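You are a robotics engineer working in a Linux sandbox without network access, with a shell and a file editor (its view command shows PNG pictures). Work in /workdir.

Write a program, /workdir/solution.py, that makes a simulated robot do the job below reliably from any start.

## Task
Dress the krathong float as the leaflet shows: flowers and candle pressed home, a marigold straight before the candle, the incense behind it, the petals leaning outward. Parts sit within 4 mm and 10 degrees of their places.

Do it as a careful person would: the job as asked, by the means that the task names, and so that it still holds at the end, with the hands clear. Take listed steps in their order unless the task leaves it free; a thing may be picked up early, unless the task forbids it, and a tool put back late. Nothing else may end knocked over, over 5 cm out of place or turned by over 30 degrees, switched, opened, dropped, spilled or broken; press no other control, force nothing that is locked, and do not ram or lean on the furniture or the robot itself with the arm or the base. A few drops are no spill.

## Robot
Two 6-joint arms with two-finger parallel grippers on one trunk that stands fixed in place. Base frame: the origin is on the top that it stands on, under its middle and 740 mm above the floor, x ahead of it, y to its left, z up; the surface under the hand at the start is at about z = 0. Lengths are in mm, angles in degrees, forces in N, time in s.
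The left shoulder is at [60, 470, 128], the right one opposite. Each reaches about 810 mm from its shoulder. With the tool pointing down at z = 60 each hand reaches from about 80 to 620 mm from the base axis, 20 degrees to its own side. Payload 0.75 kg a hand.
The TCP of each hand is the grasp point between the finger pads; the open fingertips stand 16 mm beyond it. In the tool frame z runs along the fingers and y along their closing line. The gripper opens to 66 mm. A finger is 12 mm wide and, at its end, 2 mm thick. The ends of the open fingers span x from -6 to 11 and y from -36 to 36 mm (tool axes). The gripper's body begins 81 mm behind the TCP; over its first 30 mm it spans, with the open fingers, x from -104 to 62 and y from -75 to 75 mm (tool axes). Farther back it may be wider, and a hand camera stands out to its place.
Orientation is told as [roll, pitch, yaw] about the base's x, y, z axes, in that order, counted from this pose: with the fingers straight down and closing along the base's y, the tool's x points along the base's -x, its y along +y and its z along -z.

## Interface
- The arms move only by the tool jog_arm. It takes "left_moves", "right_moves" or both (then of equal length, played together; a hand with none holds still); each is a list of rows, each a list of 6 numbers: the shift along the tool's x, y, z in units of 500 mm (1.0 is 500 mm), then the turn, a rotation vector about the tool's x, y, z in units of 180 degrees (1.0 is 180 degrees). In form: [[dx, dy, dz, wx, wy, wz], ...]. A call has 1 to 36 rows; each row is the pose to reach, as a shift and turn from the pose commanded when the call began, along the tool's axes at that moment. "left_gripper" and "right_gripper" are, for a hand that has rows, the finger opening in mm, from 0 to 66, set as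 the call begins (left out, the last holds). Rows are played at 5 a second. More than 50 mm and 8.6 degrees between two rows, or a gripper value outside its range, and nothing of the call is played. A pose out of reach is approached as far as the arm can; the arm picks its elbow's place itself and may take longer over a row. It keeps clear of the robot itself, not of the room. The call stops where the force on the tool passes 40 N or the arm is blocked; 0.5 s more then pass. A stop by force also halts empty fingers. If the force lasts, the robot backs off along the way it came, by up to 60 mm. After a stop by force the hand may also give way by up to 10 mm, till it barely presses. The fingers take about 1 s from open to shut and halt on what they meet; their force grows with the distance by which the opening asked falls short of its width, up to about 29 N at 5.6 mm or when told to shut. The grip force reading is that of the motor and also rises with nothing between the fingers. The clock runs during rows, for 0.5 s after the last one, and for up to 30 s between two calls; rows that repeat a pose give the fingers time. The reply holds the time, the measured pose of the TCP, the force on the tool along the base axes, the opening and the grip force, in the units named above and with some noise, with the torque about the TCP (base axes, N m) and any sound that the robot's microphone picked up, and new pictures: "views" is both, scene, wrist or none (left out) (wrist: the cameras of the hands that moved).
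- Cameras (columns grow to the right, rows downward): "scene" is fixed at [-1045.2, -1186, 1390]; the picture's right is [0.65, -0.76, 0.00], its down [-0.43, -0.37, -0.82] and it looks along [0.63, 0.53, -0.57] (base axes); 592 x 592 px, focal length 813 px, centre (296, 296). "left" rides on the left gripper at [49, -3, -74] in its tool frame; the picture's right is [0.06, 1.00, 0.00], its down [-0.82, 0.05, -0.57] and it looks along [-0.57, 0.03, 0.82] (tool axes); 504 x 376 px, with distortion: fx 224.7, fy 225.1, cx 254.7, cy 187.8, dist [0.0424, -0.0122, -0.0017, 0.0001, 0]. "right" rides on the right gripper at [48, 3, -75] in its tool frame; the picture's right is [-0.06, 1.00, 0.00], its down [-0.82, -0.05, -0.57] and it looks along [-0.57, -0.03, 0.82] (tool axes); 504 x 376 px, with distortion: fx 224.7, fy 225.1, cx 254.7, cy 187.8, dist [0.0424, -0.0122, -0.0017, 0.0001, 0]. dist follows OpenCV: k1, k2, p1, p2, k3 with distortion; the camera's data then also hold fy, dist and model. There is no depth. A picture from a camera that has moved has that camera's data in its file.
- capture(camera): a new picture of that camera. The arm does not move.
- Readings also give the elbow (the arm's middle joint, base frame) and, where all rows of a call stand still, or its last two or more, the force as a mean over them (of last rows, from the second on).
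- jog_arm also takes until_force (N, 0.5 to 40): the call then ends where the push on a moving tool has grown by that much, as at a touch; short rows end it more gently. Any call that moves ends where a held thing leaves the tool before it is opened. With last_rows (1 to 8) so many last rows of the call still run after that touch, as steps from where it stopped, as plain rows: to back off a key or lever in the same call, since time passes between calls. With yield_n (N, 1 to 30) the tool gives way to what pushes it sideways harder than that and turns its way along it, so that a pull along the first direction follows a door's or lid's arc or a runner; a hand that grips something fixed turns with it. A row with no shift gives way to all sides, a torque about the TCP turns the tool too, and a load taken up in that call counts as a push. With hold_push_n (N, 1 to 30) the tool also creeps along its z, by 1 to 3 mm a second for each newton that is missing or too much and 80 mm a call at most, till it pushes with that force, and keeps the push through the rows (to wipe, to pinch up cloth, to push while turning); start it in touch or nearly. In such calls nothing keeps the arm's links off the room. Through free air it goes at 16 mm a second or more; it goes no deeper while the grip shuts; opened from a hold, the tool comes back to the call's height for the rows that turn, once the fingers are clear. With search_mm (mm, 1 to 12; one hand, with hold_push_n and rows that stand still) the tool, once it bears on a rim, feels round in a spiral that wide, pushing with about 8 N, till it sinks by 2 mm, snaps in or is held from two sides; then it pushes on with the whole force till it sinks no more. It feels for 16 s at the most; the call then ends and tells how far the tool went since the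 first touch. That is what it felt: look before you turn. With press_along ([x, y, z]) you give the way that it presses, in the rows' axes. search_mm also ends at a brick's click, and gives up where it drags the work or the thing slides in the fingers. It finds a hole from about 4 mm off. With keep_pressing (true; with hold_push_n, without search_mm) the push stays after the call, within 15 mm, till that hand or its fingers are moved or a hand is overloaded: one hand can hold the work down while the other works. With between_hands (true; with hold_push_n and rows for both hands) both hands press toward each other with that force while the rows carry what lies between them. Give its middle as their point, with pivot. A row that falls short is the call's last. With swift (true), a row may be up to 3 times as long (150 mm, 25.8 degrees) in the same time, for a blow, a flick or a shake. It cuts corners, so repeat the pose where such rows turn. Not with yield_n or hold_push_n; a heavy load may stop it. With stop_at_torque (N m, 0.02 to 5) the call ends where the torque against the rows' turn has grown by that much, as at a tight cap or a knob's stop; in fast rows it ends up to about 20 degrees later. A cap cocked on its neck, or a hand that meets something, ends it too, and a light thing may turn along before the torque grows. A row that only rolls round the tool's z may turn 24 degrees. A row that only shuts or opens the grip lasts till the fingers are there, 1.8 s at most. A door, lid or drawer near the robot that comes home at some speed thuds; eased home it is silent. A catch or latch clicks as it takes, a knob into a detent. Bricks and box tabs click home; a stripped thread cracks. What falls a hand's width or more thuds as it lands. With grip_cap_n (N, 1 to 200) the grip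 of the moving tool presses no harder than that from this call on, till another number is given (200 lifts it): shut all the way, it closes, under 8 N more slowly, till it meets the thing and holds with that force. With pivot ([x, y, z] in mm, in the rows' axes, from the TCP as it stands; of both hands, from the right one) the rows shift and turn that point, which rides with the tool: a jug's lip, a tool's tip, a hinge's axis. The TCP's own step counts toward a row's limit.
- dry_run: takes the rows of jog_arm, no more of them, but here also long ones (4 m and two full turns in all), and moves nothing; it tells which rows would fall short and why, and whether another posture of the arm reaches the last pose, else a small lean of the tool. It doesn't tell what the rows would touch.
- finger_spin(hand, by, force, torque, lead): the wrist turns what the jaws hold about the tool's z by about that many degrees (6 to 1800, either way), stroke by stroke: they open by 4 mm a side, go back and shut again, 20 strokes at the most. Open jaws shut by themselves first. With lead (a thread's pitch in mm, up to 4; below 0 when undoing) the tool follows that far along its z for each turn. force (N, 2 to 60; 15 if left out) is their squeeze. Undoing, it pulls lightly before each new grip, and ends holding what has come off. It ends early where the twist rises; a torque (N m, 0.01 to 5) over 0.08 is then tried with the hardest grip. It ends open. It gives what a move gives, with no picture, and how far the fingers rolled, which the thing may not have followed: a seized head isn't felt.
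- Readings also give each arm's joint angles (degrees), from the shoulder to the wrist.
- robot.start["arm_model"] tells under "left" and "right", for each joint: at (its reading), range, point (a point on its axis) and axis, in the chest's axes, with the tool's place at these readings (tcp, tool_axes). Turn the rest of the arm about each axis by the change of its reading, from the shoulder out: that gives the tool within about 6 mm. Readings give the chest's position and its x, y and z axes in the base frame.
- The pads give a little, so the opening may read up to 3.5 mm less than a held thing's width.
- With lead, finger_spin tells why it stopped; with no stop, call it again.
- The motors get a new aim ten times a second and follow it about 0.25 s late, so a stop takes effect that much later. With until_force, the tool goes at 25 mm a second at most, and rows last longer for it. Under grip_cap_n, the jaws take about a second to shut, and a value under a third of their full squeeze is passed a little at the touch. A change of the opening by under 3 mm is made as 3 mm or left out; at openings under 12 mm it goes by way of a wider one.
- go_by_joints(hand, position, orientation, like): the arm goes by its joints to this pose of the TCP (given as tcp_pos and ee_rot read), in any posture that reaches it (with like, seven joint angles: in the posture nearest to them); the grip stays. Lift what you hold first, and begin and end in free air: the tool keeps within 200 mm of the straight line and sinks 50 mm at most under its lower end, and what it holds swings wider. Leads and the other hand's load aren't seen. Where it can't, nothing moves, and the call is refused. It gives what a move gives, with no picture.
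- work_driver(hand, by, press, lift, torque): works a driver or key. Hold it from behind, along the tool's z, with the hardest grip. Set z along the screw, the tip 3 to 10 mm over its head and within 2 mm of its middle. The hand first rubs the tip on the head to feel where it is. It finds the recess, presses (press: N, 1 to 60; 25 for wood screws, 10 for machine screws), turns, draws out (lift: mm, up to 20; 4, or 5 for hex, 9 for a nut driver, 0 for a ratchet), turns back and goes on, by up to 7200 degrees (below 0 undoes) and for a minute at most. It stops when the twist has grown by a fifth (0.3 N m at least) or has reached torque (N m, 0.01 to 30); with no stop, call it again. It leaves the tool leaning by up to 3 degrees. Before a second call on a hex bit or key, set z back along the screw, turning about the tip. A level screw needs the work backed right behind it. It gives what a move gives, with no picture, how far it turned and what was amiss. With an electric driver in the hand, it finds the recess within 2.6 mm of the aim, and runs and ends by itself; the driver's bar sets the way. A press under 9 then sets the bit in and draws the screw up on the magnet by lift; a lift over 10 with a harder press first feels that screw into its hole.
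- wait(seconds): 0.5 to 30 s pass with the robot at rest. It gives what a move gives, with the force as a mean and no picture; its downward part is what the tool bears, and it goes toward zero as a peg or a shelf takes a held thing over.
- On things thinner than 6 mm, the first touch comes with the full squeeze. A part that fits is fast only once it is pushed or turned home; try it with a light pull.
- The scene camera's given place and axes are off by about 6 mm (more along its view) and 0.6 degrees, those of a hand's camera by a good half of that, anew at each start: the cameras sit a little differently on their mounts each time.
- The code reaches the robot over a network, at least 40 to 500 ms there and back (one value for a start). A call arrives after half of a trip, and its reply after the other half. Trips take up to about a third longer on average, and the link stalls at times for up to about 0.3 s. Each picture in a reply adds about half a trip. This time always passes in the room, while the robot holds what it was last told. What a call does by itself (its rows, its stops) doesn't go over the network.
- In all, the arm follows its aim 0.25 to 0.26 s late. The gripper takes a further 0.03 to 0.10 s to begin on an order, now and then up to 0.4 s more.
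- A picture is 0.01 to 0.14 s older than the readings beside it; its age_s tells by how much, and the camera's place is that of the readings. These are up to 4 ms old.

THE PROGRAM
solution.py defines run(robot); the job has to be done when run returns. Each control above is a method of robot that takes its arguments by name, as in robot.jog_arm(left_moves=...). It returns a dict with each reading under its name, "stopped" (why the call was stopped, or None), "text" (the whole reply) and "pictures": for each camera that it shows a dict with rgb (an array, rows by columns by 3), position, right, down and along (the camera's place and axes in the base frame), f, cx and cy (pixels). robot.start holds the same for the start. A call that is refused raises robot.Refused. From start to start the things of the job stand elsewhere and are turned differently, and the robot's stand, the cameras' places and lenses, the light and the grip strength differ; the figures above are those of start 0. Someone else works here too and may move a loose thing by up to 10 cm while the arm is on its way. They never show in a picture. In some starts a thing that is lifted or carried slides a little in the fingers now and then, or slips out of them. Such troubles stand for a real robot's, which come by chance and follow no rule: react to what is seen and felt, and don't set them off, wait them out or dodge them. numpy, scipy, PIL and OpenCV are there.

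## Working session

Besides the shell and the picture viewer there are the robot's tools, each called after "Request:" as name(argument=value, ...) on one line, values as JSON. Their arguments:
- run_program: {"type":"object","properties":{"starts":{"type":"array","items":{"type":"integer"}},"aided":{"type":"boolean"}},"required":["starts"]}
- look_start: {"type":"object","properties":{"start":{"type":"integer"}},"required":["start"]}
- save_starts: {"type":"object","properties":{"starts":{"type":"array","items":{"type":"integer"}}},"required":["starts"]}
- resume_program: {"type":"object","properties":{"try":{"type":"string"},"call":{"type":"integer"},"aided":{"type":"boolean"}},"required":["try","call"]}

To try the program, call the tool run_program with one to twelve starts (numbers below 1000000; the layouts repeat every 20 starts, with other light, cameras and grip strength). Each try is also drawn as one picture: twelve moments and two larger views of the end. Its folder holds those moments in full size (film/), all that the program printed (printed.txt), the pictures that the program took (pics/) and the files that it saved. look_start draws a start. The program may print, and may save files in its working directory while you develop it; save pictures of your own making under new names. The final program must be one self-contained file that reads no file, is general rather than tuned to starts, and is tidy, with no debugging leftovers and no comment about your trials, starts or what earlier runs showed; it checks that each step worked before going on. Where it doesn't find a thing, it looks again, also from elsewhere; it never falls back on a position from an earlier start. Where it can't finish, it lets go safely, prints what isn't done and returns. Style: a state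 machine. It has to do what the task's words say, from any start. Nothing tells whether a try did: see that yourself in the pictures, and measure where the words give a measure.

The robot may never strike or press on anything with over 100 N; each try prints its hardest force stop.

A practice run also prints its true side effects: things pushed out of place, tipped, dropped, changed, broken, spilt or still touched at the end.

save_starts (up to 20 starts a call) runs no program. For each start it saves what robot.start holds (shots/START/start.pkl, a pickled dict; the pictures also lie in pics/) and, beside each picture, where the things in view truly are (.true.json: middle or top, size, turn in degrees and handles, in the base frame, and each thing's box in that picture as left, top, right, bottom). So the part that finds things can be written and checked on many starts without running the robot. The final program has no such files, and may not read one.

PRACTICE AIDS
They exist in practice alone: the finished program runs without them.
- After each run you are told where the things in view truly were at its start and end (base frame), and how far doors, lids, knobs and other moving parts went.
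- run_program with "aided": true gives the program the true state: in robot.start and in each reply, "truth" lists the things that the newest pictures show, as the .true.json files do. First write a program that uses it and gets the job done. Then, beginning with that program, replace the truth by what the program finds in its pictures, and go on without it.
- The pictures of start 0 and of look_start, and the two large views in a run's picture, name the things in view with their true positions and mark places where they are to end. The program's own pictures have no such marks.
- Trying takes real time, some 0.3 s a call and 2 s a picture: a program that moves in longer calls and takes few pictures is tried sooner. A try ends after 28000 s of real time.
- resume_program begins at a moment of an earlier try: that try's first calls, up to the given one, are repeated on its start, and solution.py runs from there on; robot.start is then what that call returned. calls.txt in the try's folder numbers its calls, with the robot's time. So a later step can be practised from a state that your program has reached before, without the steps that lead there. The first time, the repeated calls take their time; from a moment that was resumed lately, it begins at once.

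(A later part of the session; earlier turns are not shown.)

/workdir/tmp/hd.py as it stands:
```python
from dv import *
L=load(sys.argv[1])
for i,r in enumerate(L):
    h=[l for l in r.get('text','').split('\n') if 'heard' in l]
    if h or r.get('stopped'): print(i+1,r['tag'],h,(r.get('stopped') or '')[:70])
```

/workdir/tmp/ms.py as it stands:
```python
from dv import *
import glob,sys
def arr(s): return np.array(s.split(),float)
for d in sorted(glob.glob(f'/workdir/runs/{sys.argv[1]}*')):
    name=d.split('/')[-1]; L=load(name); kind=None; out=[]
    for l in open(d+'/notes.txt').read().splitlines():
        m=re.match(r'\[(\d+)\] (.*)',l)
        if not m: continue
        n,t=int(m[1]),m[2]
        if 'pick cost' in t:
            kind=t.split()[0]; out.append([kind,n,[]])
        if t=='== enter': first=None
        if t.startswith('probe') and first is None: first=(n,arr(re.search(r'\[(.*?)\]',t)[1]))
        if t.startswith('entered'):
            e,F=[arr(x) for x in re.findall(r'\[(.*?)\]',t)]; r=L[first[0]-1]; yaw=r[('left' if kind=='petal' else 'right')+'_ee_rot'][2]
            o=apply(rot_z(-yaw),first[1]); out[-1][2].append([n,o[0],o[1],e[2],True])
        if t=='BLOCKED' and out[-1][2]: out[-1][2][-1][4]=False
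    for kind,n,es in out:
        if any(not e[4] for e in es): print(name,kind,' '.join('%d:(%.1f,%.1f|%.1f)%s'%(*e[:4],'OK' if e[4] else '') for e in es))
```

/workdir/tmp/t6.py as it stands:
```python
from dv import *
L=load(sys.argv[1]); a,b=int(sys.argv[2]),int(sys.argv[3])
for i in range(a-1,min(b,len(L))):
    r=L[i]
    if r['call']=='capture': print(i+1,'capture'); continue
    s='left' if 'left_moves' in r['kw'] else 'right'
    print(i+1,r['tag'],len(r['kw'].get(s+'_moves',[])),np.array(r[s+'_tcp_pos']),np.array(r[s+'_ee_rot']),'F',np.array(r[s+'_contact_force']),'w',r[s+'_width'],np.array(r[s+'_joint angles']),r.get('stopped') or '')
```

Request:
run_program(starts=[110,111,112,113,114,115,116,117,118,219,161,260], aided=true)

```text
start 110: the program ran to its end; ended at 1017 s after 556 calls; force stops 0; side effects: none; picture: runs/075_start110/film.png
truly, at the start (base frame, mm): banana trunk slice middle [222.0, -13.0, 18.0], turned 89.0 degrees; folded leaf petal middle [328.0, 276.0, 50.0], turned -99.0 degrees; folded leaf petal middle [314.0, 187.0, 50.0], turned -99.0 degrees; folded leaf petal middle [385.0, 268.0, 50.0], turned -99.0 degrees; folded leaf petal middle [372.0, 179.0, 50.0], turned -99.0 degrees; folded leaf petal middle [429.0, 170.0, 50.0], turned -99.0 degrees; folded leaf petal middle [486.0, 161.0, 50.0], turned -99.0 degrees; incense stick middle [368.0, -369.0, 74.0], turned -63.0 degrees; incense stick middle [413.0, -346.0, 74.0], turned -63.0 degrees; incense stick middle [458.0, -323.0, 74.0], turned -63.0 degrees; marigold flower middle [282.0, -180.0, 28.0], turned -79.0 degrees; globe amaranth flower middle [293.0, -234.0, 27.0], turned -79.0 degrees; marigold flower middle [336.0, -170.0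, 28.0], turned -79.0 degrees; globe amaranth flower middle [347.0, -223.0, 27.0], turned -79.0 degrees; marigold flower middle [390.0, -159.0, 28.0], turned -79.0 degrees; globe amaranth flower middle [400.0, -213.0, 27.0], turned -79.0 degrees
truly, at the end (base frame, mm): banana trunk slice middle [133.0, 169.0, 18.0], turned 75.0 degrees; folded leaf petal middle [47.0, 157.0, 60.0], turned -82.0 degrees; folded leaf petal middle [202.0, 116.0, 60.0], turned 53.0 degrees; folded leaf petal middle [186.0, 238.0, 60.0], turned 143.0 degrees; folded leaf petal middle [219.0, 181.0, 60.0], turned 98.0 degrees; folded leaf petal middle [121.0, 255.0, 60.0], turned -172.0 degrees; folded leaf petal middle [64.0, 221.0, 60.0], turned -127.0 degrees; folded leaf petal middle [80.0, 100.0, 60.0], turned -37.0 degrees; folded leaf petal middle [145.0, 83.0, 60.0], turned 8.0 degrees; incense stick middle [114.0, 152.0, 84.0], turned 128.0 degrees; incense stick middle [111.0, 174.0, 84.0], turned 82.0 degrees; incense stick middle [128.0, 186.0, 84.0], turned -20.0 degrees; marigold flower middle [147.0, 220.0, 38.0], turned 179.0 degrees; globe amaranth flower middle [179.0, 195.0, 37.0], turned -44.0 degrees; marigold flower middle [82.0, 182.0, 38.0], turned -4.0 degrees; globe amaranth flower middle [107.0, 215.0, 37.0], turned -44.0 degrees
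[555] == choose
[555] == finish

start 111: the program ran to its end; ended at 899 s after 554 calls; force stops 0; side effects: none; picture: runs/075_start111/film.png
truly, at the start (base frame, mm): banana trunk slice middle [365.0, 4.0, 18.0], turned -77.0 degrees; folded leaf petal middle [261.0, 366.0, 50.0], turned -109.0 degrees; folded leaf petal middle [231.0, 281.0, 50.0], turned -109.0 degrees; folded leaf petal middle [315.0, 347.0, 50.0], turned -109.0 degrees; folded leaf petal middle [285.0, 262.0, 50.0], turned -109.0 degrees; folded leaf petal middle [370.0, 327.0, 50.0], turned -109.0 degrees; folded leaf petal middle [340.0, 242.0, 50.0], turned -109.0 degrees; folded leaf petal middle [425.0, 308.0, 50.0], turned -109.0 degrees; folded leaf petal middle [395.0, 223.0, 50.0], turned -109.0 degrees; incense stick middle [323.0, -354.0, 74.0], turned -96.0 degrees; incense stick middle [373.0, -359.0, 74.0], turned -96.0 degrees; incense stick middle [423.0, -364.0, 74.0], turned -96.0 degrees; marigold flower middle [167.0, -167.0, 28.0], turned -92.0 degrees; globe amaranth flower middle [165.0, -222.0, 27.0], turned -92.0 degrees; marigold flower middle [222.0, -170.0, 28.0], turned -92.0 degrees; globe amaranth flower middle [220.0, -225.0, 27.0], turned -92.0 degrees
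truly, at the end (base frame, mm): banana trunk slice middle [205.0, 77.0, 18.0], turned -94.0 degrees; folded leaf petal middle [166.0, 0.0, 60.0], turned -27.0 degrees; folded leaf petal middle [233.0, -5.0, 60.0], turned 18.0 degrees; folded leaf petal middle [123.0, 50.0, 60.0], turned -72.0 degrees; folded leaf petal middle [128.0, 116.0, 60.0], turned -117.0 degrees; folded leaf petal middle [283.0, 37.0, 60.0], turned 63.0 degrees; folded leaf petal middle [288.0, 104.0, 60.0], turned 108.0 degrees; folded leaf petal middle [179.0, 160.0, 60.0], turned -162.0 degrees; folded leaf petal middle [245.0, 154.0, 60.0], turned 153.0 degrees; incense stick middle [215.0, 93.0, 84.0], turned 123.0 degrees; incense stick middle [226.0, 72.0, 84.0], turned 123.0 degrees; incense stick middle [220.0, 59.0, 84.0], turned 48.0 degrees; marigold flower middle [258.0, 73.0, 38.0], turned 96.0 degrees; globe amaranth flower middle [240.0, 37.0, 37.0], turned -146.0 degrees; marigold flower middle [152.0, 81.0, 38.0], turned -131.0 degrees; globe amaranth flower middle [165.0, 42.0, 37.0], turned -69.0 degrees
[553] == choose
[553] == finish

start 112: the program ran to its end; ended at 966 s after 568 calls; force stops 0; side effects: none; picture: runs/075_start112/film.png
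truly, at the start (base frame, mm): banana trunk slice middle [404.0, 121.0, 18.0], turned 151.0 degrees; folded leaf petal middle [269.0, 394.0, 50.0], turned -87.0 degrees; folded leaf petal middle [274.0, 304.0, 50.0], turned -87.0 degrees; folded leaf petal middle [327.0, 397.0, 50.0], turned -87.0 degrees; folded leaf petal middle [331.0, 307.0, 50.0], turned -87.0 degrees; folded leaf petal middle [385.0, 400.0, 50.0], turned -87.0 degrees; folded leaf petal middle [389.0, 310.0, 50.0], turned -87.0 degrees; folded leaf petal middle [443.0, 402.0, 50.0], turned -87.0 degrees; folded leaf petal middle [447.0, 313.0, 50.0], turned -87.0 degrees; incense stick middle [237.0, -242.0, 74.0], turned -89.0 degrees; incense stick middle [287.0, -241.0, 74.0], turned -89.0 degrees; incense stick middle [337.0, -241.0, 74.0], turned -89.0 degrees; marigold flower middle [296.0, -73.0, 28.0], turned -80.0 degrees; globe amaranth flower middle [305.0, -127.0, 27.0], turned -80.0 degrees; marigold flower middle [350.0, -63.0, 28.0], turned -80.0 degrees; globe amaranth flower middle [359.0, -117.0, 27.0], turned -80.0 degrees
truly, at the end (base frame, mm): banana trunk slice middle [239.0, 108.0, 18.0], turned 136.0 degrees; folded leaf petal middle [207.0, 27.0, 60.0], turned -22.0 degrees; folded leaf petal middle [319.0, 75.0, 60.0], turned 68.0 degrees; folded leaf petal middle [159.0, 74.0, 60.0], turned -67.0 degrees; folded leaf petal middle [158.0, 139.0, 60.0], turned -112.0 degrees; folded leaf petal middle [273.0, 28.0, 60.0], turned 23.0 degrees; folded leaf petal middle [318.0, 142.0, 60.0], turned 113.0 degrees; folded leaf petal middle [271.0, 189.0, 60.0], turned 158.0 degrees; folded leaf petal middle [205.0, 188.0, 60.0], turned -157.0 degrees; incense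 stick middle [227.0, 98.0, 84.0], turned 98.0 degrees; incense stick middle [215.0, 109.0, 84.0], turned 56.0 degrees; incense stick middle [244.0, 83.0, 84.0], turned 144.0 degrees; marigold flower middle [201.0, 145.0, 38.0], turned -32.0 degrees; globe amaranth flower middle [292.0, 109.0, 37.0], turned 158.0 degrees; marigold flower middle [276.0, 146.0, 38.0], turned -52.0 degrees; globe amaranth flower middle [238.0, 161.0, 37.0], turned -71.0 degrees
[567] == choose
[567] == finish

start 113: the program ran to its end; ended at 1028 s after 579 calls; force stops 0; side effects: none; picture: runs/075_start113/film.png
truly, at the start (base frame, mm): banana trunk slice middle [321.0, 42.0, 18.0], turned -29.0 degrees; folded leaf petal middle [239.0, 386.0, 50.0], turned -118.0 degrees; folded leaf petal middle [196.0, 307.0, 50.0], turned -118.0 degrees; folded leaf petal middle [290.0, 359.0, 50.0], turned -118.0 degrees; folded leaf petal middle [248.0, 279.0, 50.0], turned -118.0 degrees; folded leaf petal middle [341.0, 332.0, 50.0], turned -118.0 degrees; folded leaf petal middle [299.0, 252.0, 50.0], turned -118.0 degrees; folded leaf petal middle [392.0, 304.0, 50.0], turned -118.0 degrees; folded leaf petal middle [350.0, 225.0, 50.0], turned -118.0 degrees; incense stick middle [385.0, -346.0, 74.0], turned -83.0 degrees; incense stick middle [435.0, -340.0, 74.0], turned -83.0 degrees; incense stick middle [484.0, -334.0, 74.0], turned -83.0 degrees; marigold flower middle [257.0, -175.0, 28.0], turned -92.0 degrees; globe amaranth flower middle [255.0, -230.0, 27.0], turned -92.0 degrees; marigold flower middle [312.0, -177.0, 28.0], turned -92.0 degrees; globe amaranth flower middle [310.0, -232.0, 27.0], turned -92.0 degrees
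truly, at the end (base frame, mm): banana trunk slice middle [235.0, 115.0, 18.0], turned -27.0 degrees; folded leaf petal middle [227.0, 28.0, 60.0], turned -5.0 degrees; folded leaf petal middle [169.0, 58.0, 60.0], turned -50.0 degrees; folded leaf petal middle [291.0, 48.0, 60.0], turned 40.0 degrees; folded leaf petal middle [149.0, 122.0, 60.0], turned -95.0 degrees; folded leaf petal middle [302.0, 171.0, 60.0], turned 130.0 degrees; folded leaf petal middle [322.0, 107.0, 60.0], turned 85.0 degrees; folded leaf petal middle [243.0, 201.0, 60.0], turned 175.0 degrees; folded leaf petal middle [180.0, 182.0, 60.0], turned -140.0 degrees; incense stick middle [221.0, 135.0, 84.0], turned -1.0 degrees; incense stick middle [241.0, 129.0, 84.0], turned 145.0 degrees; incense stick middle [253.0, 118.0, 84.0], turned 42.0 degrees; marigold flower middle [259.0, 162.0, 38.0], turned 84.0 degrees; globe amaranth flower middle [185.0, 99.0, 37.0], turned 92.0 degrees; marigold flower middle [282.0, 91.0, 38.0], turned 29.0 degrees; globe amaranth flower middle [286.0, 131.0, 37.0], turned 81.0 degrees
[577] == choose
[577] == finish

start 114: the program ran to its end; ended at 1040 s after 562 calls; force stops 0; side effects: none; picture: runs/075_start114/film.png
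truly, at the start (base frame, mm): banana trunk slice middle [255.0, 78.0, 18.0], turned 104.0 degrees; folded leaf petal middle [205.0, 431.0, 50.0], turned -106.0 degrees; folded leaf petal middle [180.0, 344.0, 50.0], turned -106.0 degrees; folded leaf petal middle [261.0, 414.0, 50.0], turned -106.0 degrees; folded leaf petal middle [236.0, 328.0, 50.0], turned -106.0 degrees; folded leaf petal middle [317.0, 398.0, 50.0], turned -106.0 degrees; folded leaf petal middle [292.0, 312.0, 50.0], turned -106.0 degrees; folded leaf petal middle [372.0, 382.0, 50.0], turned -106.0 degrees; folded leaf petal middle [347.0, 296.0, 50.0], turned -106.0 degrees; incense stick middle [275.0, -270.0, 74.0], turned -99.0 degrees; incense stick middle [324.0, -277.0, 74.0], turned -99.0 degrees; incense stick middle [374.0, -285.0, 74.0], turned -99.0 degrees; marigold flower middle [264.0, -72.0, 28.0], turned -95.0 degrees; globe amaranth flower middle [260.0, -127.0, 27.0], turned -95.0 degrees; marigold flower middle [319.0, -77.0, 28.0], turned -95.0 degrees; globe amaranth flower middle [315.0, -132.0, 27.0], turned -95.0 degrees
truly, at the end (base frame, mm): banana trunk slice middle [225.0, 111.0, 18.0], turned 100.0 degrees; folded leaf petal middle [206.0, 27.0, 60.0], turned -12.0 degrees; folded leaf petal middle [152.0, 64.0, 60.0], turned -57.0 degrees; folded leaf petal middle [272.0, 38.0, 60.0], turned 33.0 degrees; folded leaf petal middle [140.0, 129.0, 60.0], turned -102.0 degrees; folded leaf petal middle [298.0, 158.0, 60.0], turned 123.0 degrees; folded leaf petal middle [310.0, 94.0, 60.0], turned 78.0 degrees; folded leaf petal middle [243.0, 196.0, 60.0], turned 168.0 degrees; folded leaf petal middle [178.0, 184.0, 60.0], turned -147.0 degrees; incense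 stick middle [216.0, 88.0, 84.0], turned -147.0 degrees; incense stick middle [204.0, 111.0, 84.0], turned 175.0 degrees; incense stick middle [206.0, 127.0, 84.0], turned 131.0 degrees; marigold flower middle [216.0, 164.0, 38.0], turned -157.0 degrees; globe amaranth flower middle [255.0, 155.0, 37.0], turned -147.0 degrees; marigold flower middle [173.0, 102.0, 38.0], turned 15.0 degrees; globe amaranth flower middle [195.0, 68.0, 37.0], turned -48.0 degrees
[560] == choose
[560] == finish

start 115: the program ran to its end; ended at 981 s after 575 calls; force stops 0; side effects: none; picture: runs/075_start115/film.png
truly, at the start (base frame, mm): banana trunk slice middle [216.0, 136.0, 18.0], turned 109.0 degrees; folded leaf petal middle [194.0, 407.0, 50.0], turned -84.0 degrees; folded leaf petal middle [204.0, 318.0, 50.0], turned -84.0 degrees; folded leaf petal middle [252.0, 414.0, 50.0], turned -84.0 degrees; folded leaf petal middle [261.0, 324.0, 50.0], turned -84.0 degrees; folded leaf petal middle [309.0, 420.0, 50.0], turned -84.0 degrees; folded leaf petal middle [319.0, 330.0, 50.0], turned -84.0 degrees; folded leaf petal middle [367.0, 426.0, 50.0], turned -84.0 degrees; folded leaf petal middle [377.0, 337.0, 50.0], turned -84.0 degrees; incense stick middle [225.0, -247.0, 74.0], turned -73.0 degrees; incense stick middle [273.0, -232.0, 74.0], turned -73.0 degrees; incense stick middle [321.0, -217.0, 74.0], turned -73.0 degrees; marigold flower middle [182.0, -50.0, 28.0], turned -83.0 degrees; globe amaranth flower middle [189.0, -104.0, 27.0], turned -83.0 degrees; marigold flower middle [237.0, -43.0, 28.0], turned -83.0 degrees; globe amaranth flower middle [243.0, -98.0, 27.0], turned -83.0 degrees
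truly, at the end (base frame, mm): banana trunk slice middle [228.0, 75.0, 18.0], turned 110.0 degrees; folded leaf petal middle [224.0, -12.0, 60.0], turned -3.0 degrees; folded leaf petal middle [287.0, 11.0, 60.0], turned 42.0 degrees; folded leaf petal middle [164.0, 16.0, 60.0], turned -48.0 degrees; folded leaf petal middle [315.0, 72.0, 60.0], turned 87.0 degrees; folded leaf petal middle [142.0, 79.0, 60.0], turned -93.0 degrees; folded leaf petal middle [293.0, 133.0, 60.0], turned 132.0 degrees; folded leaf petal middle [169.0, 139.0, 60.0], turned -138.0 degrees; folded leaf petal middle [233.0, 162.0, 60.0], turned 177.0 degrees; incense stick middle [227.0, 52.0, 84.0], turned -123.0 degrees; incense stick middle [213.0, 66.0, 84.0], turned -154.0 degrees; incense stick middle [209.0, 91.0, 84.0], turned 177.0 degrees; marigold flower middle [210.0, 125.0, 38.0], turned -172.0 degrees; globe amaranth flower middle [251.0, 123.0, 37.0], turned -152.0 degrees; marigold flower middle [178.0, 57.0, 38.0], turned 62.0 degrees; globe amaranth flower middle [206.0, 27.0, 37.0], turned -46.0 degrees
[573] == choose
[573] == finish

start 116: the program ran to its end; ended at 924 s after 556 calls; force stops 0; side effects: none; picture: runs/075_start116/film.png
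truly, at the start (base frame, mm): banana trunk slice middle [230.0, -2.0, 18.0], turned -7.0 degrees; folded leaf petal middle [284.0, 389.0, 50.0], turned -115.0 degrees; folded leaf petal middle [247.0, 308.0, 50.0], turned -115.0 degrees; folded leaf petal middle [337.0, 365.0, 50.0], turned -115.0 degrees; folded leaf petal middle [299.0, 283.0, 50.0], turned -115.0 degrees; folded leaf petal middle [390.0, 340.0, 50.0], turned -115.0 degrees; folded leaf petal middle [352.0, 259.0, 50.0], turned -115.0 degrees; folded leaf petal middle [442.0, 316.0, 50.0], turned -115.0 degrees; folded leaf petal middle [404.0, 234.0, 50.0], turned -115.0 degrees; incense stick middle [377.0, -355.0, 74.0], turned -100.0 degrees; incense stick middle [426.0, -364.0, 74.0], turned -100.0 degrees; incense stick middle [476.0, -372.0, 74.0], turned -100.0 degrees; marigold flower middle [190.0, -173.0, 28.0], turned -79.0 degrees; globe amaranth flower middle [200.0, -227.0, 27.0], turned -79.0 degrees; marigold flower middle [244.0, -163.0, 28.0], turned -79.0 degrees; globe amaranth flower middle [254.0, -217.0, 27.0], turned -79.0 degrees
truly, at the end (base frame, mm): banana trunk slice middle [193.0, 93.0, 18.0], turned -19.0 degrees; folded leaf petal middle [199.0, 6.0, 60.0], turned 4.0 degrees; folded leaf petal middle [136.0, 27.0, 60.0], turned -41.0 degrees; folded leaf petal middle [258.0, 35.0, 60.0], turned 49.0 degrees; folded leaf petal middle [127.0, 150.0, 60.0], turned -131.0 degrees; folded leaf petal middle [106.0, 87.0, 60.0], turned -86.0 degrees; folded leaf petal middle [188.0, 179.0, 60.0], turned -176.0 degrees; folded leaf petal middle [279.0, 98.0, 60.0], turned 94.0 degrees; folded leaf petal middle [251.0, 157.0, 60.0], turned 139.0 degrees; incense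 stick middle [210.0, 97.0, 84.0], turned 138.0 degrees; incense stick middle [197.0, 114.0, 84.0], turned -56.0 degrees; incense stick middle [181.0, 112.0, 84.0], turned -177.0 degrees; marigold flower middle [210.0, 143.0, 38.0], turned 107.0 degrees; globe amaranth flower middle [145.0, 69.0, 37.0], turned 100.0 degrees; marigold flower middle [176.0, 43.0, 38.0], turned -111.0 degrees; globe amaranth flower middle [216.0, 45.0, 37.0], turned 125.0 degrees
[555] == choose
[555] == finish

start 117: the program ran to its end; ended at 1109 s after 564 calls; force stops 0; side effects: none; picture: runs/075_start117/film.png
truly, at the start (base frame, mm): banana trunk slice middle [299.0, 20.0, 18.0], turned -117.0 degrees; folded leaf petal middle [312.0, 302.0, 50.0], turned -68.0 degrees; folded leaf petal middle [346.0, 219.0, 50.0], turned -68.0 degrees; folded leaf petal middle [366.0, 324.0, 50.0], turned -68.0 degrees; folded leaf petal middle [400.0, 240.0, 50.0], turned -68.0 degrees; folded leaf petal middle [420.0, 345.0, 50.0], turned -68.0 degrees; folded leaf petal middle [453.0, 262.0, 50.0], turned -68.0 degrees; folded leaf petal middle [474.0, 367.0, 50.0], turned -68.0 degrees; folded leaf petal middle [507.0, 284.0, 50.0], turned -68.0 degrees; incense stick middle [363.0, -314.0, 74.0], turned -115.0 degrees; incense stick middle [408.0, -336.0, 74.0], turned -115.0 degrees; marigold flower middle [203.0, -153.0, 28.0], turned -90.0 degrees; globe amaranth flower middle [203.0, -208.0, 27.0], turned -90.0 degrees; marigold flower middle [258.0, -153.0, 28.0], turned -90.0 degrees; globe amaranth flower middle [258.0, -208.0, 27.0], turned -90.0 degrees; marigold flower middle [313.0, -153.0, 28.0], turned -90.0 degrees
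truly, at the end (base frame, mm): banana trunk slice middle [228.0, 112.0, 18.0], turned -122.0 degrees; folded leaf petal middle [157.0, 62.0, 60.0], turned -55.0 degrees; folded leaf petal middle [278.0, 41.0, 60.0], turned 35.0 degrees; folded leaf petal middle [313.0, 97.0, 60.0], turned 80.0 degrees; folded leaf petal middle [142.0, 127.0, 60.0], turned -100.0 degrees; folded leaf petal middle [299.0, 162.0, 60.0], turned 125.0 degrees; folded leaf petal middle [178.0, 183.0, 60.0], turned -145.0 degrees; folded leaf petal middle [243.0, 197.0, 60.0], turned 170.0 degrees; folded leaf petal middle [213.0, 26.0, 60.0], turned -10.0 degrees; incense stick middle [246.0, 124.0, 84.0], turned 95.0 degrees; incense stick middle [245.0, 98.0, 84.0], turned 50.0 degrees; incense stick middle [232.0, 93.0, 84.0], turned -145.0 degrees; marigold flower middle [256.0, 157.0, 38.0], turned 118.0 degrees; globe amaranth flower middle [280.0, 124.0, 37.0], turned -164.0 degrees; marigold flower middle [199.0, 67.0, 38.0], turned 4.0 degrees; globe amaranth flower middle [239.0, 60.0, 37.0], turned 1.0 degrees
[562] == choose
[562] == finish

start 118: the program ran to its end; ended at 1025 s after 595 calls; force stops 0; side effects: none; picture: runs/075_start118/film.png
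truly, at the start (base frame, mm): banana trunk slice middle [193.0, 91.0, 18.0], turned -69.0 degrees; folded leaf petal middle [182.0, 396.0, 50.0], turned -84.0 degrees; folded leaf petal middle [191.0, 307.0, 50.0], turned -84.0 degrees; folded leaf petal middle [240.0, 402.0, 50.0], turned -84.0 degrees; folded leaf petal middle [249.0, 313.0, 50.0], turned -84.0 degrees; folded leaf petal middle [298.0, 408.0, 50.0], turned -84.0 degrees; folded leaf petal middle [307.0, 318.0, 50.0], turned -84.0 degrees; folded leaf petal middle [355.0, 414.0, 50.0], turned -84.0 degrees; folded leaf petal middle [364.0, 324.0, 50.0], turned -84.0 degrees; incense stick middle [192.0, -291.0, 74.0], turned -127.0 degrees; incense stick middle [232.0, -321.0, 74.0], turned -127.0 degrees; incense stick middle [272.0, -351.0, 74.0], turned -127.0 degrees; marigold flower middle [162.0, -81.0, 28.0], turned -88.0 degrees; globe amaranth flower middle [165.0, -136.0, 27.0], turned -88.0 degrees; marigold flower middle [217.0, -79.0, 28.0], turned -88.0 degrees; globe amaranth flower middle [220.0, -134.0, 27.0], turned -88.0 degrees
truly, at the end (base frame, mm): banana trunk slice middle [249.0, 117.0, 18.0], turned -63.0 degrees; folded leaf petal middle [256.0, 31.0, 60.0], turned 5.0 degrees; folded leaf petal middle [315.0, 61.0, 60.0], turned 50.0 degrees; folded leaf petal middle [193.0, 51.0, 60.0], turned -40.0 degrees; folded leaf petal middle [162.0, 110.0, 60.0], turned -85.0 degrees; folded leaf petal middle [306.0, 183.0, 60.0], turned 140.0 degrees; folded leaf petal middle [183.0, 174.0, 60.0], turned -130.0 degrees; folded leaf petal middle [243.0, 204.0, 60.0], turned -175.0 degrees; incense stick middle [254.0, 136.0, 84.0], turned 50.0 degrees; incense stick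 middle [263.0, 124.0, 84.0], turned 94.0 degrees; incense stick middle [271.0, 105.0, 84.0], turned 61.0 degrees; marigold flower middle [296.0, 141.0, 38.0], turned 128.0 degrees; globe amaranth flower middle [198.0, 134.0, 37.0], turned -176.0 degrees; marigold flower middle [202.0, 93.0, 38.0], turned 87.0 degrees; globe amaranth flower middle [299.0, 101.0, 37.0], turned 61.0 degrees; marigold flower middle [225.0, 165.0, 38.0], turned -141.0 degrees
[594] == choose
[594] == finish

start 219: the program ran to its end; ended at 1058 s after 598 calls; force stops 0; side effects: none; picture: runs/075_start219/film.png
truly, at the start (base frame, mm): banana trunk slice middle [360.0, 90.0, 18.0], turned -121.0 degrees; folded leaf petal middle [244.0, 347.0, 50.0], turned -69.0 degrees; folded leaf petal middle [276.0, 263.0, 50.0], turned -69.0 degrees; folded leaf petal middle [298.0, 368.0, 50.0], turned -69.0 degrees; folded leaf petal middle [330.0, 284.0, 50.0], turned -69.0 degrees; folded leaf petal middle [352.0, 389.0, 50.0], turned -69.0 degrees; folded leaf petal middle [384.0, 305.0, 50.0], turned -69.0 degrees; folded leaf petal middle [411.0, 397.0, 28.0], turned -68.0 degrees; folded leaf petal middle [438.0, 326.0, 50.0], turned -69.0 degrees; incense stick middle [350.0, -291.0, 74.0], turned -71.0 degrees; incense stick middle [397.0, -275.0, 74.0], turned -71.0 degrees; marigold flower middle [223.0, -119.0, 28.0], turned -87.0 degrees; globe amaranth flower middle [226.0, -174.0, 27.0], turned -87.0 degrees; marigold flower middle [277.0, -116.0, 28.0], turned -87.0 degrees; globe amaranth flower middle [280.0, -171.0, 27.0], turned -87.0 degrees; marigold flower middle [332.0, -113.0, 28.0], turned -87.0 degrees
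truly, at the end (base frame, mm): banana trunk slice middle [234.0, 103.0, 18.0], turned -104.0 degrees; folded leaf petal middle [149.0, 90.0, 60.0], turned -81.0 degrees; folded leaf petal middle [183.0, 33.0, 60.0], turned -36.0 degrees; folded leaf petal middle [305.0, 52.0, 60.0], turned 54.0 degrees; folded leaf petal middle [286.0, 173.0, 60.0], turned 144.0 degrees; folded leaf petal middle [320.0, 116.0, 60.0], turned 99.0 degrees; folded leaf petal middle [248.0, 18.0, 60.0], turned 9.0 degrees; folded leaf petal middle [221.0, 189.0, 60.0], turned -171.0 degrees; incense stick middle [256.0, 101.0, 84.0], turned -141.0 degrees; incense stick middle [247.0, 119.0, 84.0], turned -61.0 degrees; incense stick middle [239.0, 80.0, 84.0], turned -81.0 degrees; marigold flower middle [247.0, 155.0, 38.0], turned -165.0 degrees; globe amaranth flower middle [207.0, 149.0, 37.0], turned 151.0 degrees; marigold flower middle [222.0, 52.0, 38.0], turned 85.0 degrees; globe amaranth flower middle [189.0, 76.0, 37.0], turned -48.0 degrees; marigold flower middle [183.0, 116.0, 38.0], turned -115.0 degrees
[597] == choose
[597] == finish

start 161: the program ran to its end; ended at 941 s after 586 calls; force stops 0; side effects: none; picture: runs/075_start161/film.png
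truly, at the start (base frame, mm): banana trunk slice middle [243.0, 61.0, 18.0], turned 148.0 degrees; folded leaf petal middle [274.0, 422.0, 50.0], turned -115.0 degrees; folded leaf petal middle [236.0, 340.0, 50.0], turned -115.0 degrees; folded leaf petal middle [326.0, 397.0, 50.0], turned -115.0 degrees; folded leaf petal middle [288.0, 316.0, 50.0], turned -115.0 degrees; folded leaf petal middle [379.0, 373.0, 50.0], turned -115.0 degrees; folded leaf petal middle [341.0, 291.0, 50.0], turned -115.0 degrees; folded leaf petal middle [431.0, 348.0, 50.0], turned -115.0 degrees; folded leaf petal middle [393.0, 267.0, 50.0], turned -115.0 degrees; incense stick middle [252.0, -302.0, 74.0], turned -79.0 degrees; incense stick middle [301.0, -293.0, 74.0], turned -79.0 degrees; incense stick middle [350.0, -283.0, 74.0], turned -79.0 degrees; marigold flower middle [194.0, -130.0, 28.0], turned -83.0 degrees; globe amaranth flower middle [201.0, -184.0, 27.0], turned -83.0 degrees; marigold flower middle [249.0, -123.0, 28.0], turned -83.0 degrees; globe amaranth flower middle [256.0, -177.0, 27.0], turned -83.0 degrees
truly, at the end (base frame, mm): banana trunk slice middle [234.0, 108.0, 18.0], turned 145.0 degrees; folded leaf petal middle [216.0, 23.0, 60.0], turned -12.0 degrees; folded leaf petal middle [161.0, 60.0, 60.0], turned -57.0 degrees; folded leaf petal middle [281.0, 35.0, 60.0], turned 33.0 degrees; folded leaf petal middle [149.0, 126.0, 60.0], turned -102.0 degrees; folded leaf petal middle [319.0, 90.0, 60.0], turned 78.0 degrees; folded leaf petal middle [186.0, 180.0, 60.0], turned -147.0 degrees; folded leaf petal middle [307.0, 155.0, 60.0], turned 123.0 degrees; folded leaf petal middle [252.0, 193.0, 60.0], turned 168.0 degrees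; incense stick middle [246.0, 87.0, 84.0], turned 168.0 degrees; incense stick middle [220.0, 90.0, 84.0], turned 138.0 degrees; incense stick middle [209.0, 106.0, 84.0], turned 61.0 degrees; marigold flower middle [264.0, 151.0, 38.0], turned -161.0 degrees; globe amaranth flower middle [182.0, 98.0, 37.0], turned 116.0 degrees; marigold flower middle [277.0, 78.0, 38.0], turned 22.0 degrees; globe amaranth flower middle [243.0, 56.0, 37.0], turned 101.0 degrees
[584] == choose
[584] == finish

start 260: the program ran to its end; ended at 1188 s after 610 calls; force stops 0; side effects: none; picture: runs/075_start260/film.png
truly, at the start (base frame, mm): banana trunk slice middle [354.0, 21.0, 18.0], turned -28.0 degrees; folded leaf petal middle [256.0, 346.0, 28.0], turned 93.0 degrees; folded leaf petal middle [244.0, 240.0, 50.0], turned -90.0 degrees; folded leaf petal middle [302.0, 330.0, 50.0], turned -90.0 degrees; folded leaf petal middle [302.0, 240.0, 50.0], turned -90.0 degrees; folded leaf petal middle [360.0, 330.0, 50.0], turned -90.0 degrees; folded leaf petal middle [360.0, 240.0, 50.0], turned -90.0 degrees; folded leaf petal middle [418.0, 330.0, 50.0], turned -90.0 degrees; folded leaf petal middle [418.0, 240.0, 50.0], turned -90.0 degrees; incense stick middle [360.0, -359.0, 74.0], turned -61.0 degrees; incense stick middle [403.0, -335.0, 74.0], turned -61.0 degrees; incense stick middle [447.0, -311.0, 74.0], turned -61.0 degrees; marigold flower middle [241.0, -152.0, 28.0], turned -98.0 degrees; globe amaranth flower middle [233.0, -207.0, 27.0], turned -98.0 degrees; marigold flower middle [296.0, -161.0, 28.0], turned -98.0 degrees; globe amaranth flower middle [288.0, -215.0, 27.0], turned -98.0 degrees
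truly, at the end (base frame, mm): banana trunk slice middle [217.0, 101.0, 18.0], turned -35.0 degrees; folded leaf petal middle [264.0, 27.0, 60.0], turned 33.0 degrees; folded leaf petal middle [198.0, 16.0, 60.0], turned -13.0 degrees; folded leaf petal middle [302.0, 81.0, 60.0], turned 77.0 degrees; folded leaf petal middle [143.0, 55.0, 60.0], turned -58.0 degrees; folded leaf petal middle [291.0, 147.0, 60.0], turned 122.0 degrees; folded leaf petal middle [132.0, 119.0, 60.0], turned -103.0 degrees; folded leaf petal middle [237.0, 185.0, 60.0], turned 167.0 degrees; folded leaf petal middle [170.0, 174.0, 60.0], turned -148.0 degrees; incense stick middle [205.0, 122.0, 84.0], turned 167.0 degrees; incense stick middle [226.0, 113.0, 84.0], turned -29.0 degrees; incense stick middle [243.0, 99.0, 84.0], turned -13.0 degrees; marigold flower middle [174.0, 131.0, 38.0], turned -152.0 degrees; globe amaranth flower middle [269.0, 110.0, 37.0], turned 168.0 degrees; marigold flower middle [260.0, 70.0, 38.0], turned 20.0 degrees; globe amaranth flower middle [226.0, 48.0, 37.0], turned 21.0 degrees
[608] == choose
[608] == finish
```

```bash
cd /workdir/tmp; python fin.py 075 | cut -c1-40; for d in ../runs/075_*; do grep -E "TROUBLE|LOST|PUSH|MISSING" $d/notes.txt | sed "s|^|$d |" | cut -c1-150; grep -i "not done\|not sure\|gave up" $d/printed.txt; done; python ms.py 075 | cut -c1-200; for d in ../runs/0{51,52,62,65,72,74,75}_*; do python hd.py $(basename $d) 2>/dev/null | grep -A1 -i "pop" | sed "s|^|$(basename $d) |"; done
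```

```text
start110 snaps 9 Fmax 23 g1:0.5/37/0 g7:
start111 snaps 9 Fmax 29 g1:0.2/37/0 g7:
start112 snaps 9 Fmax 25 g5:0.1/37/0 g7:
start113 snaps 9 Fmax 35 g1:0.7/37/0 g5:
start114 snaps 9 Fmax 31 g3:0.6/37/0 g7:
start115 snaps 9 Fmax 28 g3:0.4/37/0 g7:
start116 snaps 9 Fmax 28 g5:0.8/37/0 g7:
start117 snaps 9 Fmax 23 g1:1.0/37/0 g3:
start118 snaps 9 Fmax 28 g1:0.6/37/0 g5:
start161 snaps 9 Fmax 27 g1:0.8/37/0 g3:
start219 snaps 9 Fmax 26 g5:0.6/37/0 g7:
start260 snaps 9 Fmax 31 g1:0.3/37/0 g7:
{'banana trunk slice', 'incense stick', 
075_start110 incense 326:(1.6,-1.6|0.3) 336:(0.2,0.8|-4.5)OK
075_start112 amaranth 235:(-0.3,1.5|-0.9) 245:(0.0,1.1|-6.7)OK
075_start112 incense 352:(0.6,2.3|-1.8) 361:(1.2,1.5|-5.8)OK
075_start113 incense 287:(-0.3,1.8|0.3) 297:(-0.3,1.3|0.0) 306:(-0.2,-1.3|-5.9)OK
075_start113 incense 333:(0.3,-0.7|-0.7) 342:(1.0,1.9|-4.7)OK
075_start114 marigold 135:(-0.9,-2.8|-0.8) 145:(0.4,-0.7|-3.6)OK
075_start115 incense 285:(-2.5,1.8|-2.1) 294:(-1.6,0.3|-5.4)OK
075_start115 incense 320:(-2.3,1.4|-2.9) 331:(-0.8,0.9|-5.4)OK
075_start116 incense 332:(0.2,0.6|3.0) 342:(-0.5,-0.6|-5.2)OK
075_start117 incense 340:(0.8,0.2|0.6) 349:(-1.7,-0.2|-4.5)OK
075_start118 amaranth 170:(0.5,-2.8|-0.9) 179:(0.1,-0.1|-4.7)OK
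075_start118 incense 295:(0.3,0.3|-1.0) 305:(0.0,0.2|-6.7)OK
075_start118 incense 334:(0.1,1.1|-1.7) 343:(-0.7,0.3|-3.9)OK
075_start161 amaranth 166:(-0.9,1.9|-0.2) 178:(-0.3,1.3|-5.7)OK
075_start161 incense 297:(-0.2,-0.8|-0.6) 306:(-0.8,-0.5|-4.0)OK
075_start161 petal 521:(-0.4,1.6|-1.1) 529:(0.1,-0.7|-6.2)OK
075_start219 incense 281:(2.5,-2.4|-0.8) 291:(-0.1,-1.4|-5.2)OK
075_start219 incense 316:(-0.6,-0.1|-2.0) 325:(-0.1,0.1|-3.7)OK
075_start260 amaranth 216:(1.0,0.8|0.5) 226:(-0.7,0.9|-4.8)OK
075_start260 incense 324:(-0.1,-1.4|-0.2) 333:(0.7,1.6|-4.0)OK
051_start139 134 bear<relax<release ['heard: pop'] 
051_start139 157 bear<push<press ['heard: snap'] 
062_start179 198 bear<relax<release ['heard: pop'] 
062_start179 199 grip<release ['heard: snap'] 
072_start164 351 grip<release ['heard: pop'] 
072_start164 352 go<inspect ['heard: snap'] 
074_start101 184 relax<release ['heard: pop'] 
074_start101 199 bear<push<push_down ['heard: snap'] 
074_start164 378 grip<release ['heard: pop'] 
074_start164 379 go<inspect ['heard: snap'] 
```

```bash
cd /workdir/tmp && awk -F'[][]' '$2>=346 && $2<=384' ../runs/074_start164/notes.txt | cut -c1-170 | tail -42; python t6.py 074_start164 372 381
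```

```text
[362] probe [ 0.7 -1.5 -1.7] [ 0.5 -2.5  3.6]
[363] probe [ 0.6 -0.5 -1.9] [-3.5 -6.8  3.2]
[364] probe [ 0.6 -0.5 -1.9] [-1.6 -5.4  4.8]
[364] entered [ 0.6 -0.5 -1.9] [-1.6 -5.4  4.8]
[364] == back_off
[364] BLOCKED
[364] swing -3.27
[367] agree 223.5 58 60 3 0 0.0
[367] slice [239.4  78.9] -21.2 trim [ 0.2 -0.2 -0.1] n 296 doubt [0.72, 0.67, 0.41, 0.25, 0.27, 0.32]
[367] in hand [-0.3 -0.  -0.1 -0.2  0.6  0. ] slide 0.0 46 48 [-0. -0.]
[367] off [ 2.7 -0.6 26.5] turn [-1.8 -0.  -0.4]
[367] == align
[369] agree 230.0 58 59 3 0 0.0
[369] slice [239.5  78.9] -21.1 trim [ 0.1 -0.2 -0.1] n 304 doubt [0.63, 0.61, 0.34, 0.24, 0.25, 0.29]
[369] in hand [-0.3  0.  -0.  -0.1  0.6  0. ] slide 0.0 49 52 [ 0. -0.]
[369] off [-1.3 -1.9 13. ] turn [-0.4 -0.1 -0.1]
[370] creep [ 0.4 -0.  -0.6] left over [ 1.5  0.7 -3.1]
[371] creep [ 0.7 -0.2 -0.5] left over [ 0.2 -0.8 -0.1]
[372] agree 222.5 60 60 3 0 0.0
[372] slice [239.4  78.7] -21.1 trim [-0.  -0.2 -0.1] n 290 doubt [0.5, 0.51, 0.3, 0.19, 0.2, 0.3]
[372] in hand [-0.4 -0.   0.   0.   0.7  0. ] slide 0.0 50 54 [ 0. -0.]
[372] off [0.2 1.7 4.6] turn [-0.3  0.  -0.4]
[372] == enter
[373] creep [ 0.7 -0.1  0.2] left over [1.4 1.6 0.9]
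[373] probe [-1.4 -1.6 -4.4] [-4.4 -8.5 -1. ]
[373] entered [-1.4 -1.6 -4.4] [-4.4 -8.5 -1. ]
[373] == sink
[374] sunk -15.86 [3.8 7.5 1.3] 3.8
[375] sunk -22.61 [ 4.9 12.5  4.1] 3.8
[376] sunk -22.61 [ 4.8 11.2  6.5] 3.8
[376] == press
[376] == release
[378] == inspect
[380] agree 232.0 59 62 2 0 0.0
[380] slice [234.9  75.5] -21.3 trim [ 0.1 -0.1 -0. ] n 307 doubt [0.7, 0.67, 0.4, 0.24, 0.25, 0.32]
[380] after True 0.87
[380] == choose
[380] == pick
[380] incense pick cost 0.15 [ 246.5 -264.2    4. ] [  34.3    3.7  116.7   19.2   81.1 -142.9] 91.12
[382] agree 119 119 0 142 142 2
[382] stick rack [ 269.9 -267. ] -9.3 trim [ 2.2 -0.2  0.2] n 142 doubt [1.82, 0.67, 0.84, 0.26, 0.53, 0.34]
[382] moved True [-1.3  1.3  0.   0.   0.   0.1] shown 0.93
372 capture
373 creep<enter 4 [256.6 100.6 119.9] [ -2.4 -27.  127.4] F [-4.4 -8.5 -1. ] w 3.6 [ 63.6  43.9   0.   47.1  23.7  75.3 -66.6] 
374 go<sink 1 [256.1  98.7 108.3] [ -2.  -26.7 127.4] F [3.8 7.5 1.3] w 3.8 [ 63.6  44.    0.   49.   23.7  74.  -67.4] 
375 go<sink 1 [255.8  97.5 101.5] [ -1.9 -26.7 127.3] F [ 4.9 12.5  4.1] w 3.8 [ 63.5  43.9   0.   50.6  23.9  72.8 -67.9] 
376 go<sink 1 [255.8  97.2 101.6] [ -2.7 -27.2 127.6] F [ 4.8 11.2  6.5] w 3.8 [ 63.5  43.    0.   52.3  24.3  71.2 -68.7] 
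377 relax<release 7 [255.9  96.8 101.6] [ -3.1 -27.5 127.5] F [ 5.9 12.5  1.5] w 3.8 [ 63.5  42.4   0.   53.6  24.5  70.1 -68.9] 
378 grip<release 2 [256.   95.6  99.4] [ -3.  -27.4 127.2] F [4.8 8.4 0.8] w 14.8 [ 63.4  42.2   0.   54.3  24.5  69.7 -68.9] 
379 go<inspect 5 [255.1  93.7 148.2] [ -2.7 -27.4 127.3] F [-0.5 -2.8 -3.3] w 14.8 [ 63.4  41.3   0.   46.5  23.6  77.9 -65.4] 
380 capture
381 travel<pick 17 [ 264.5 -267.6  168.5] [ -1.1 -24.4 171. ] F [0.7 0.3 2.2] w 27.9 [  33.1   -1.6    0.   106.9   16.9   92.4 -139.6] 
```

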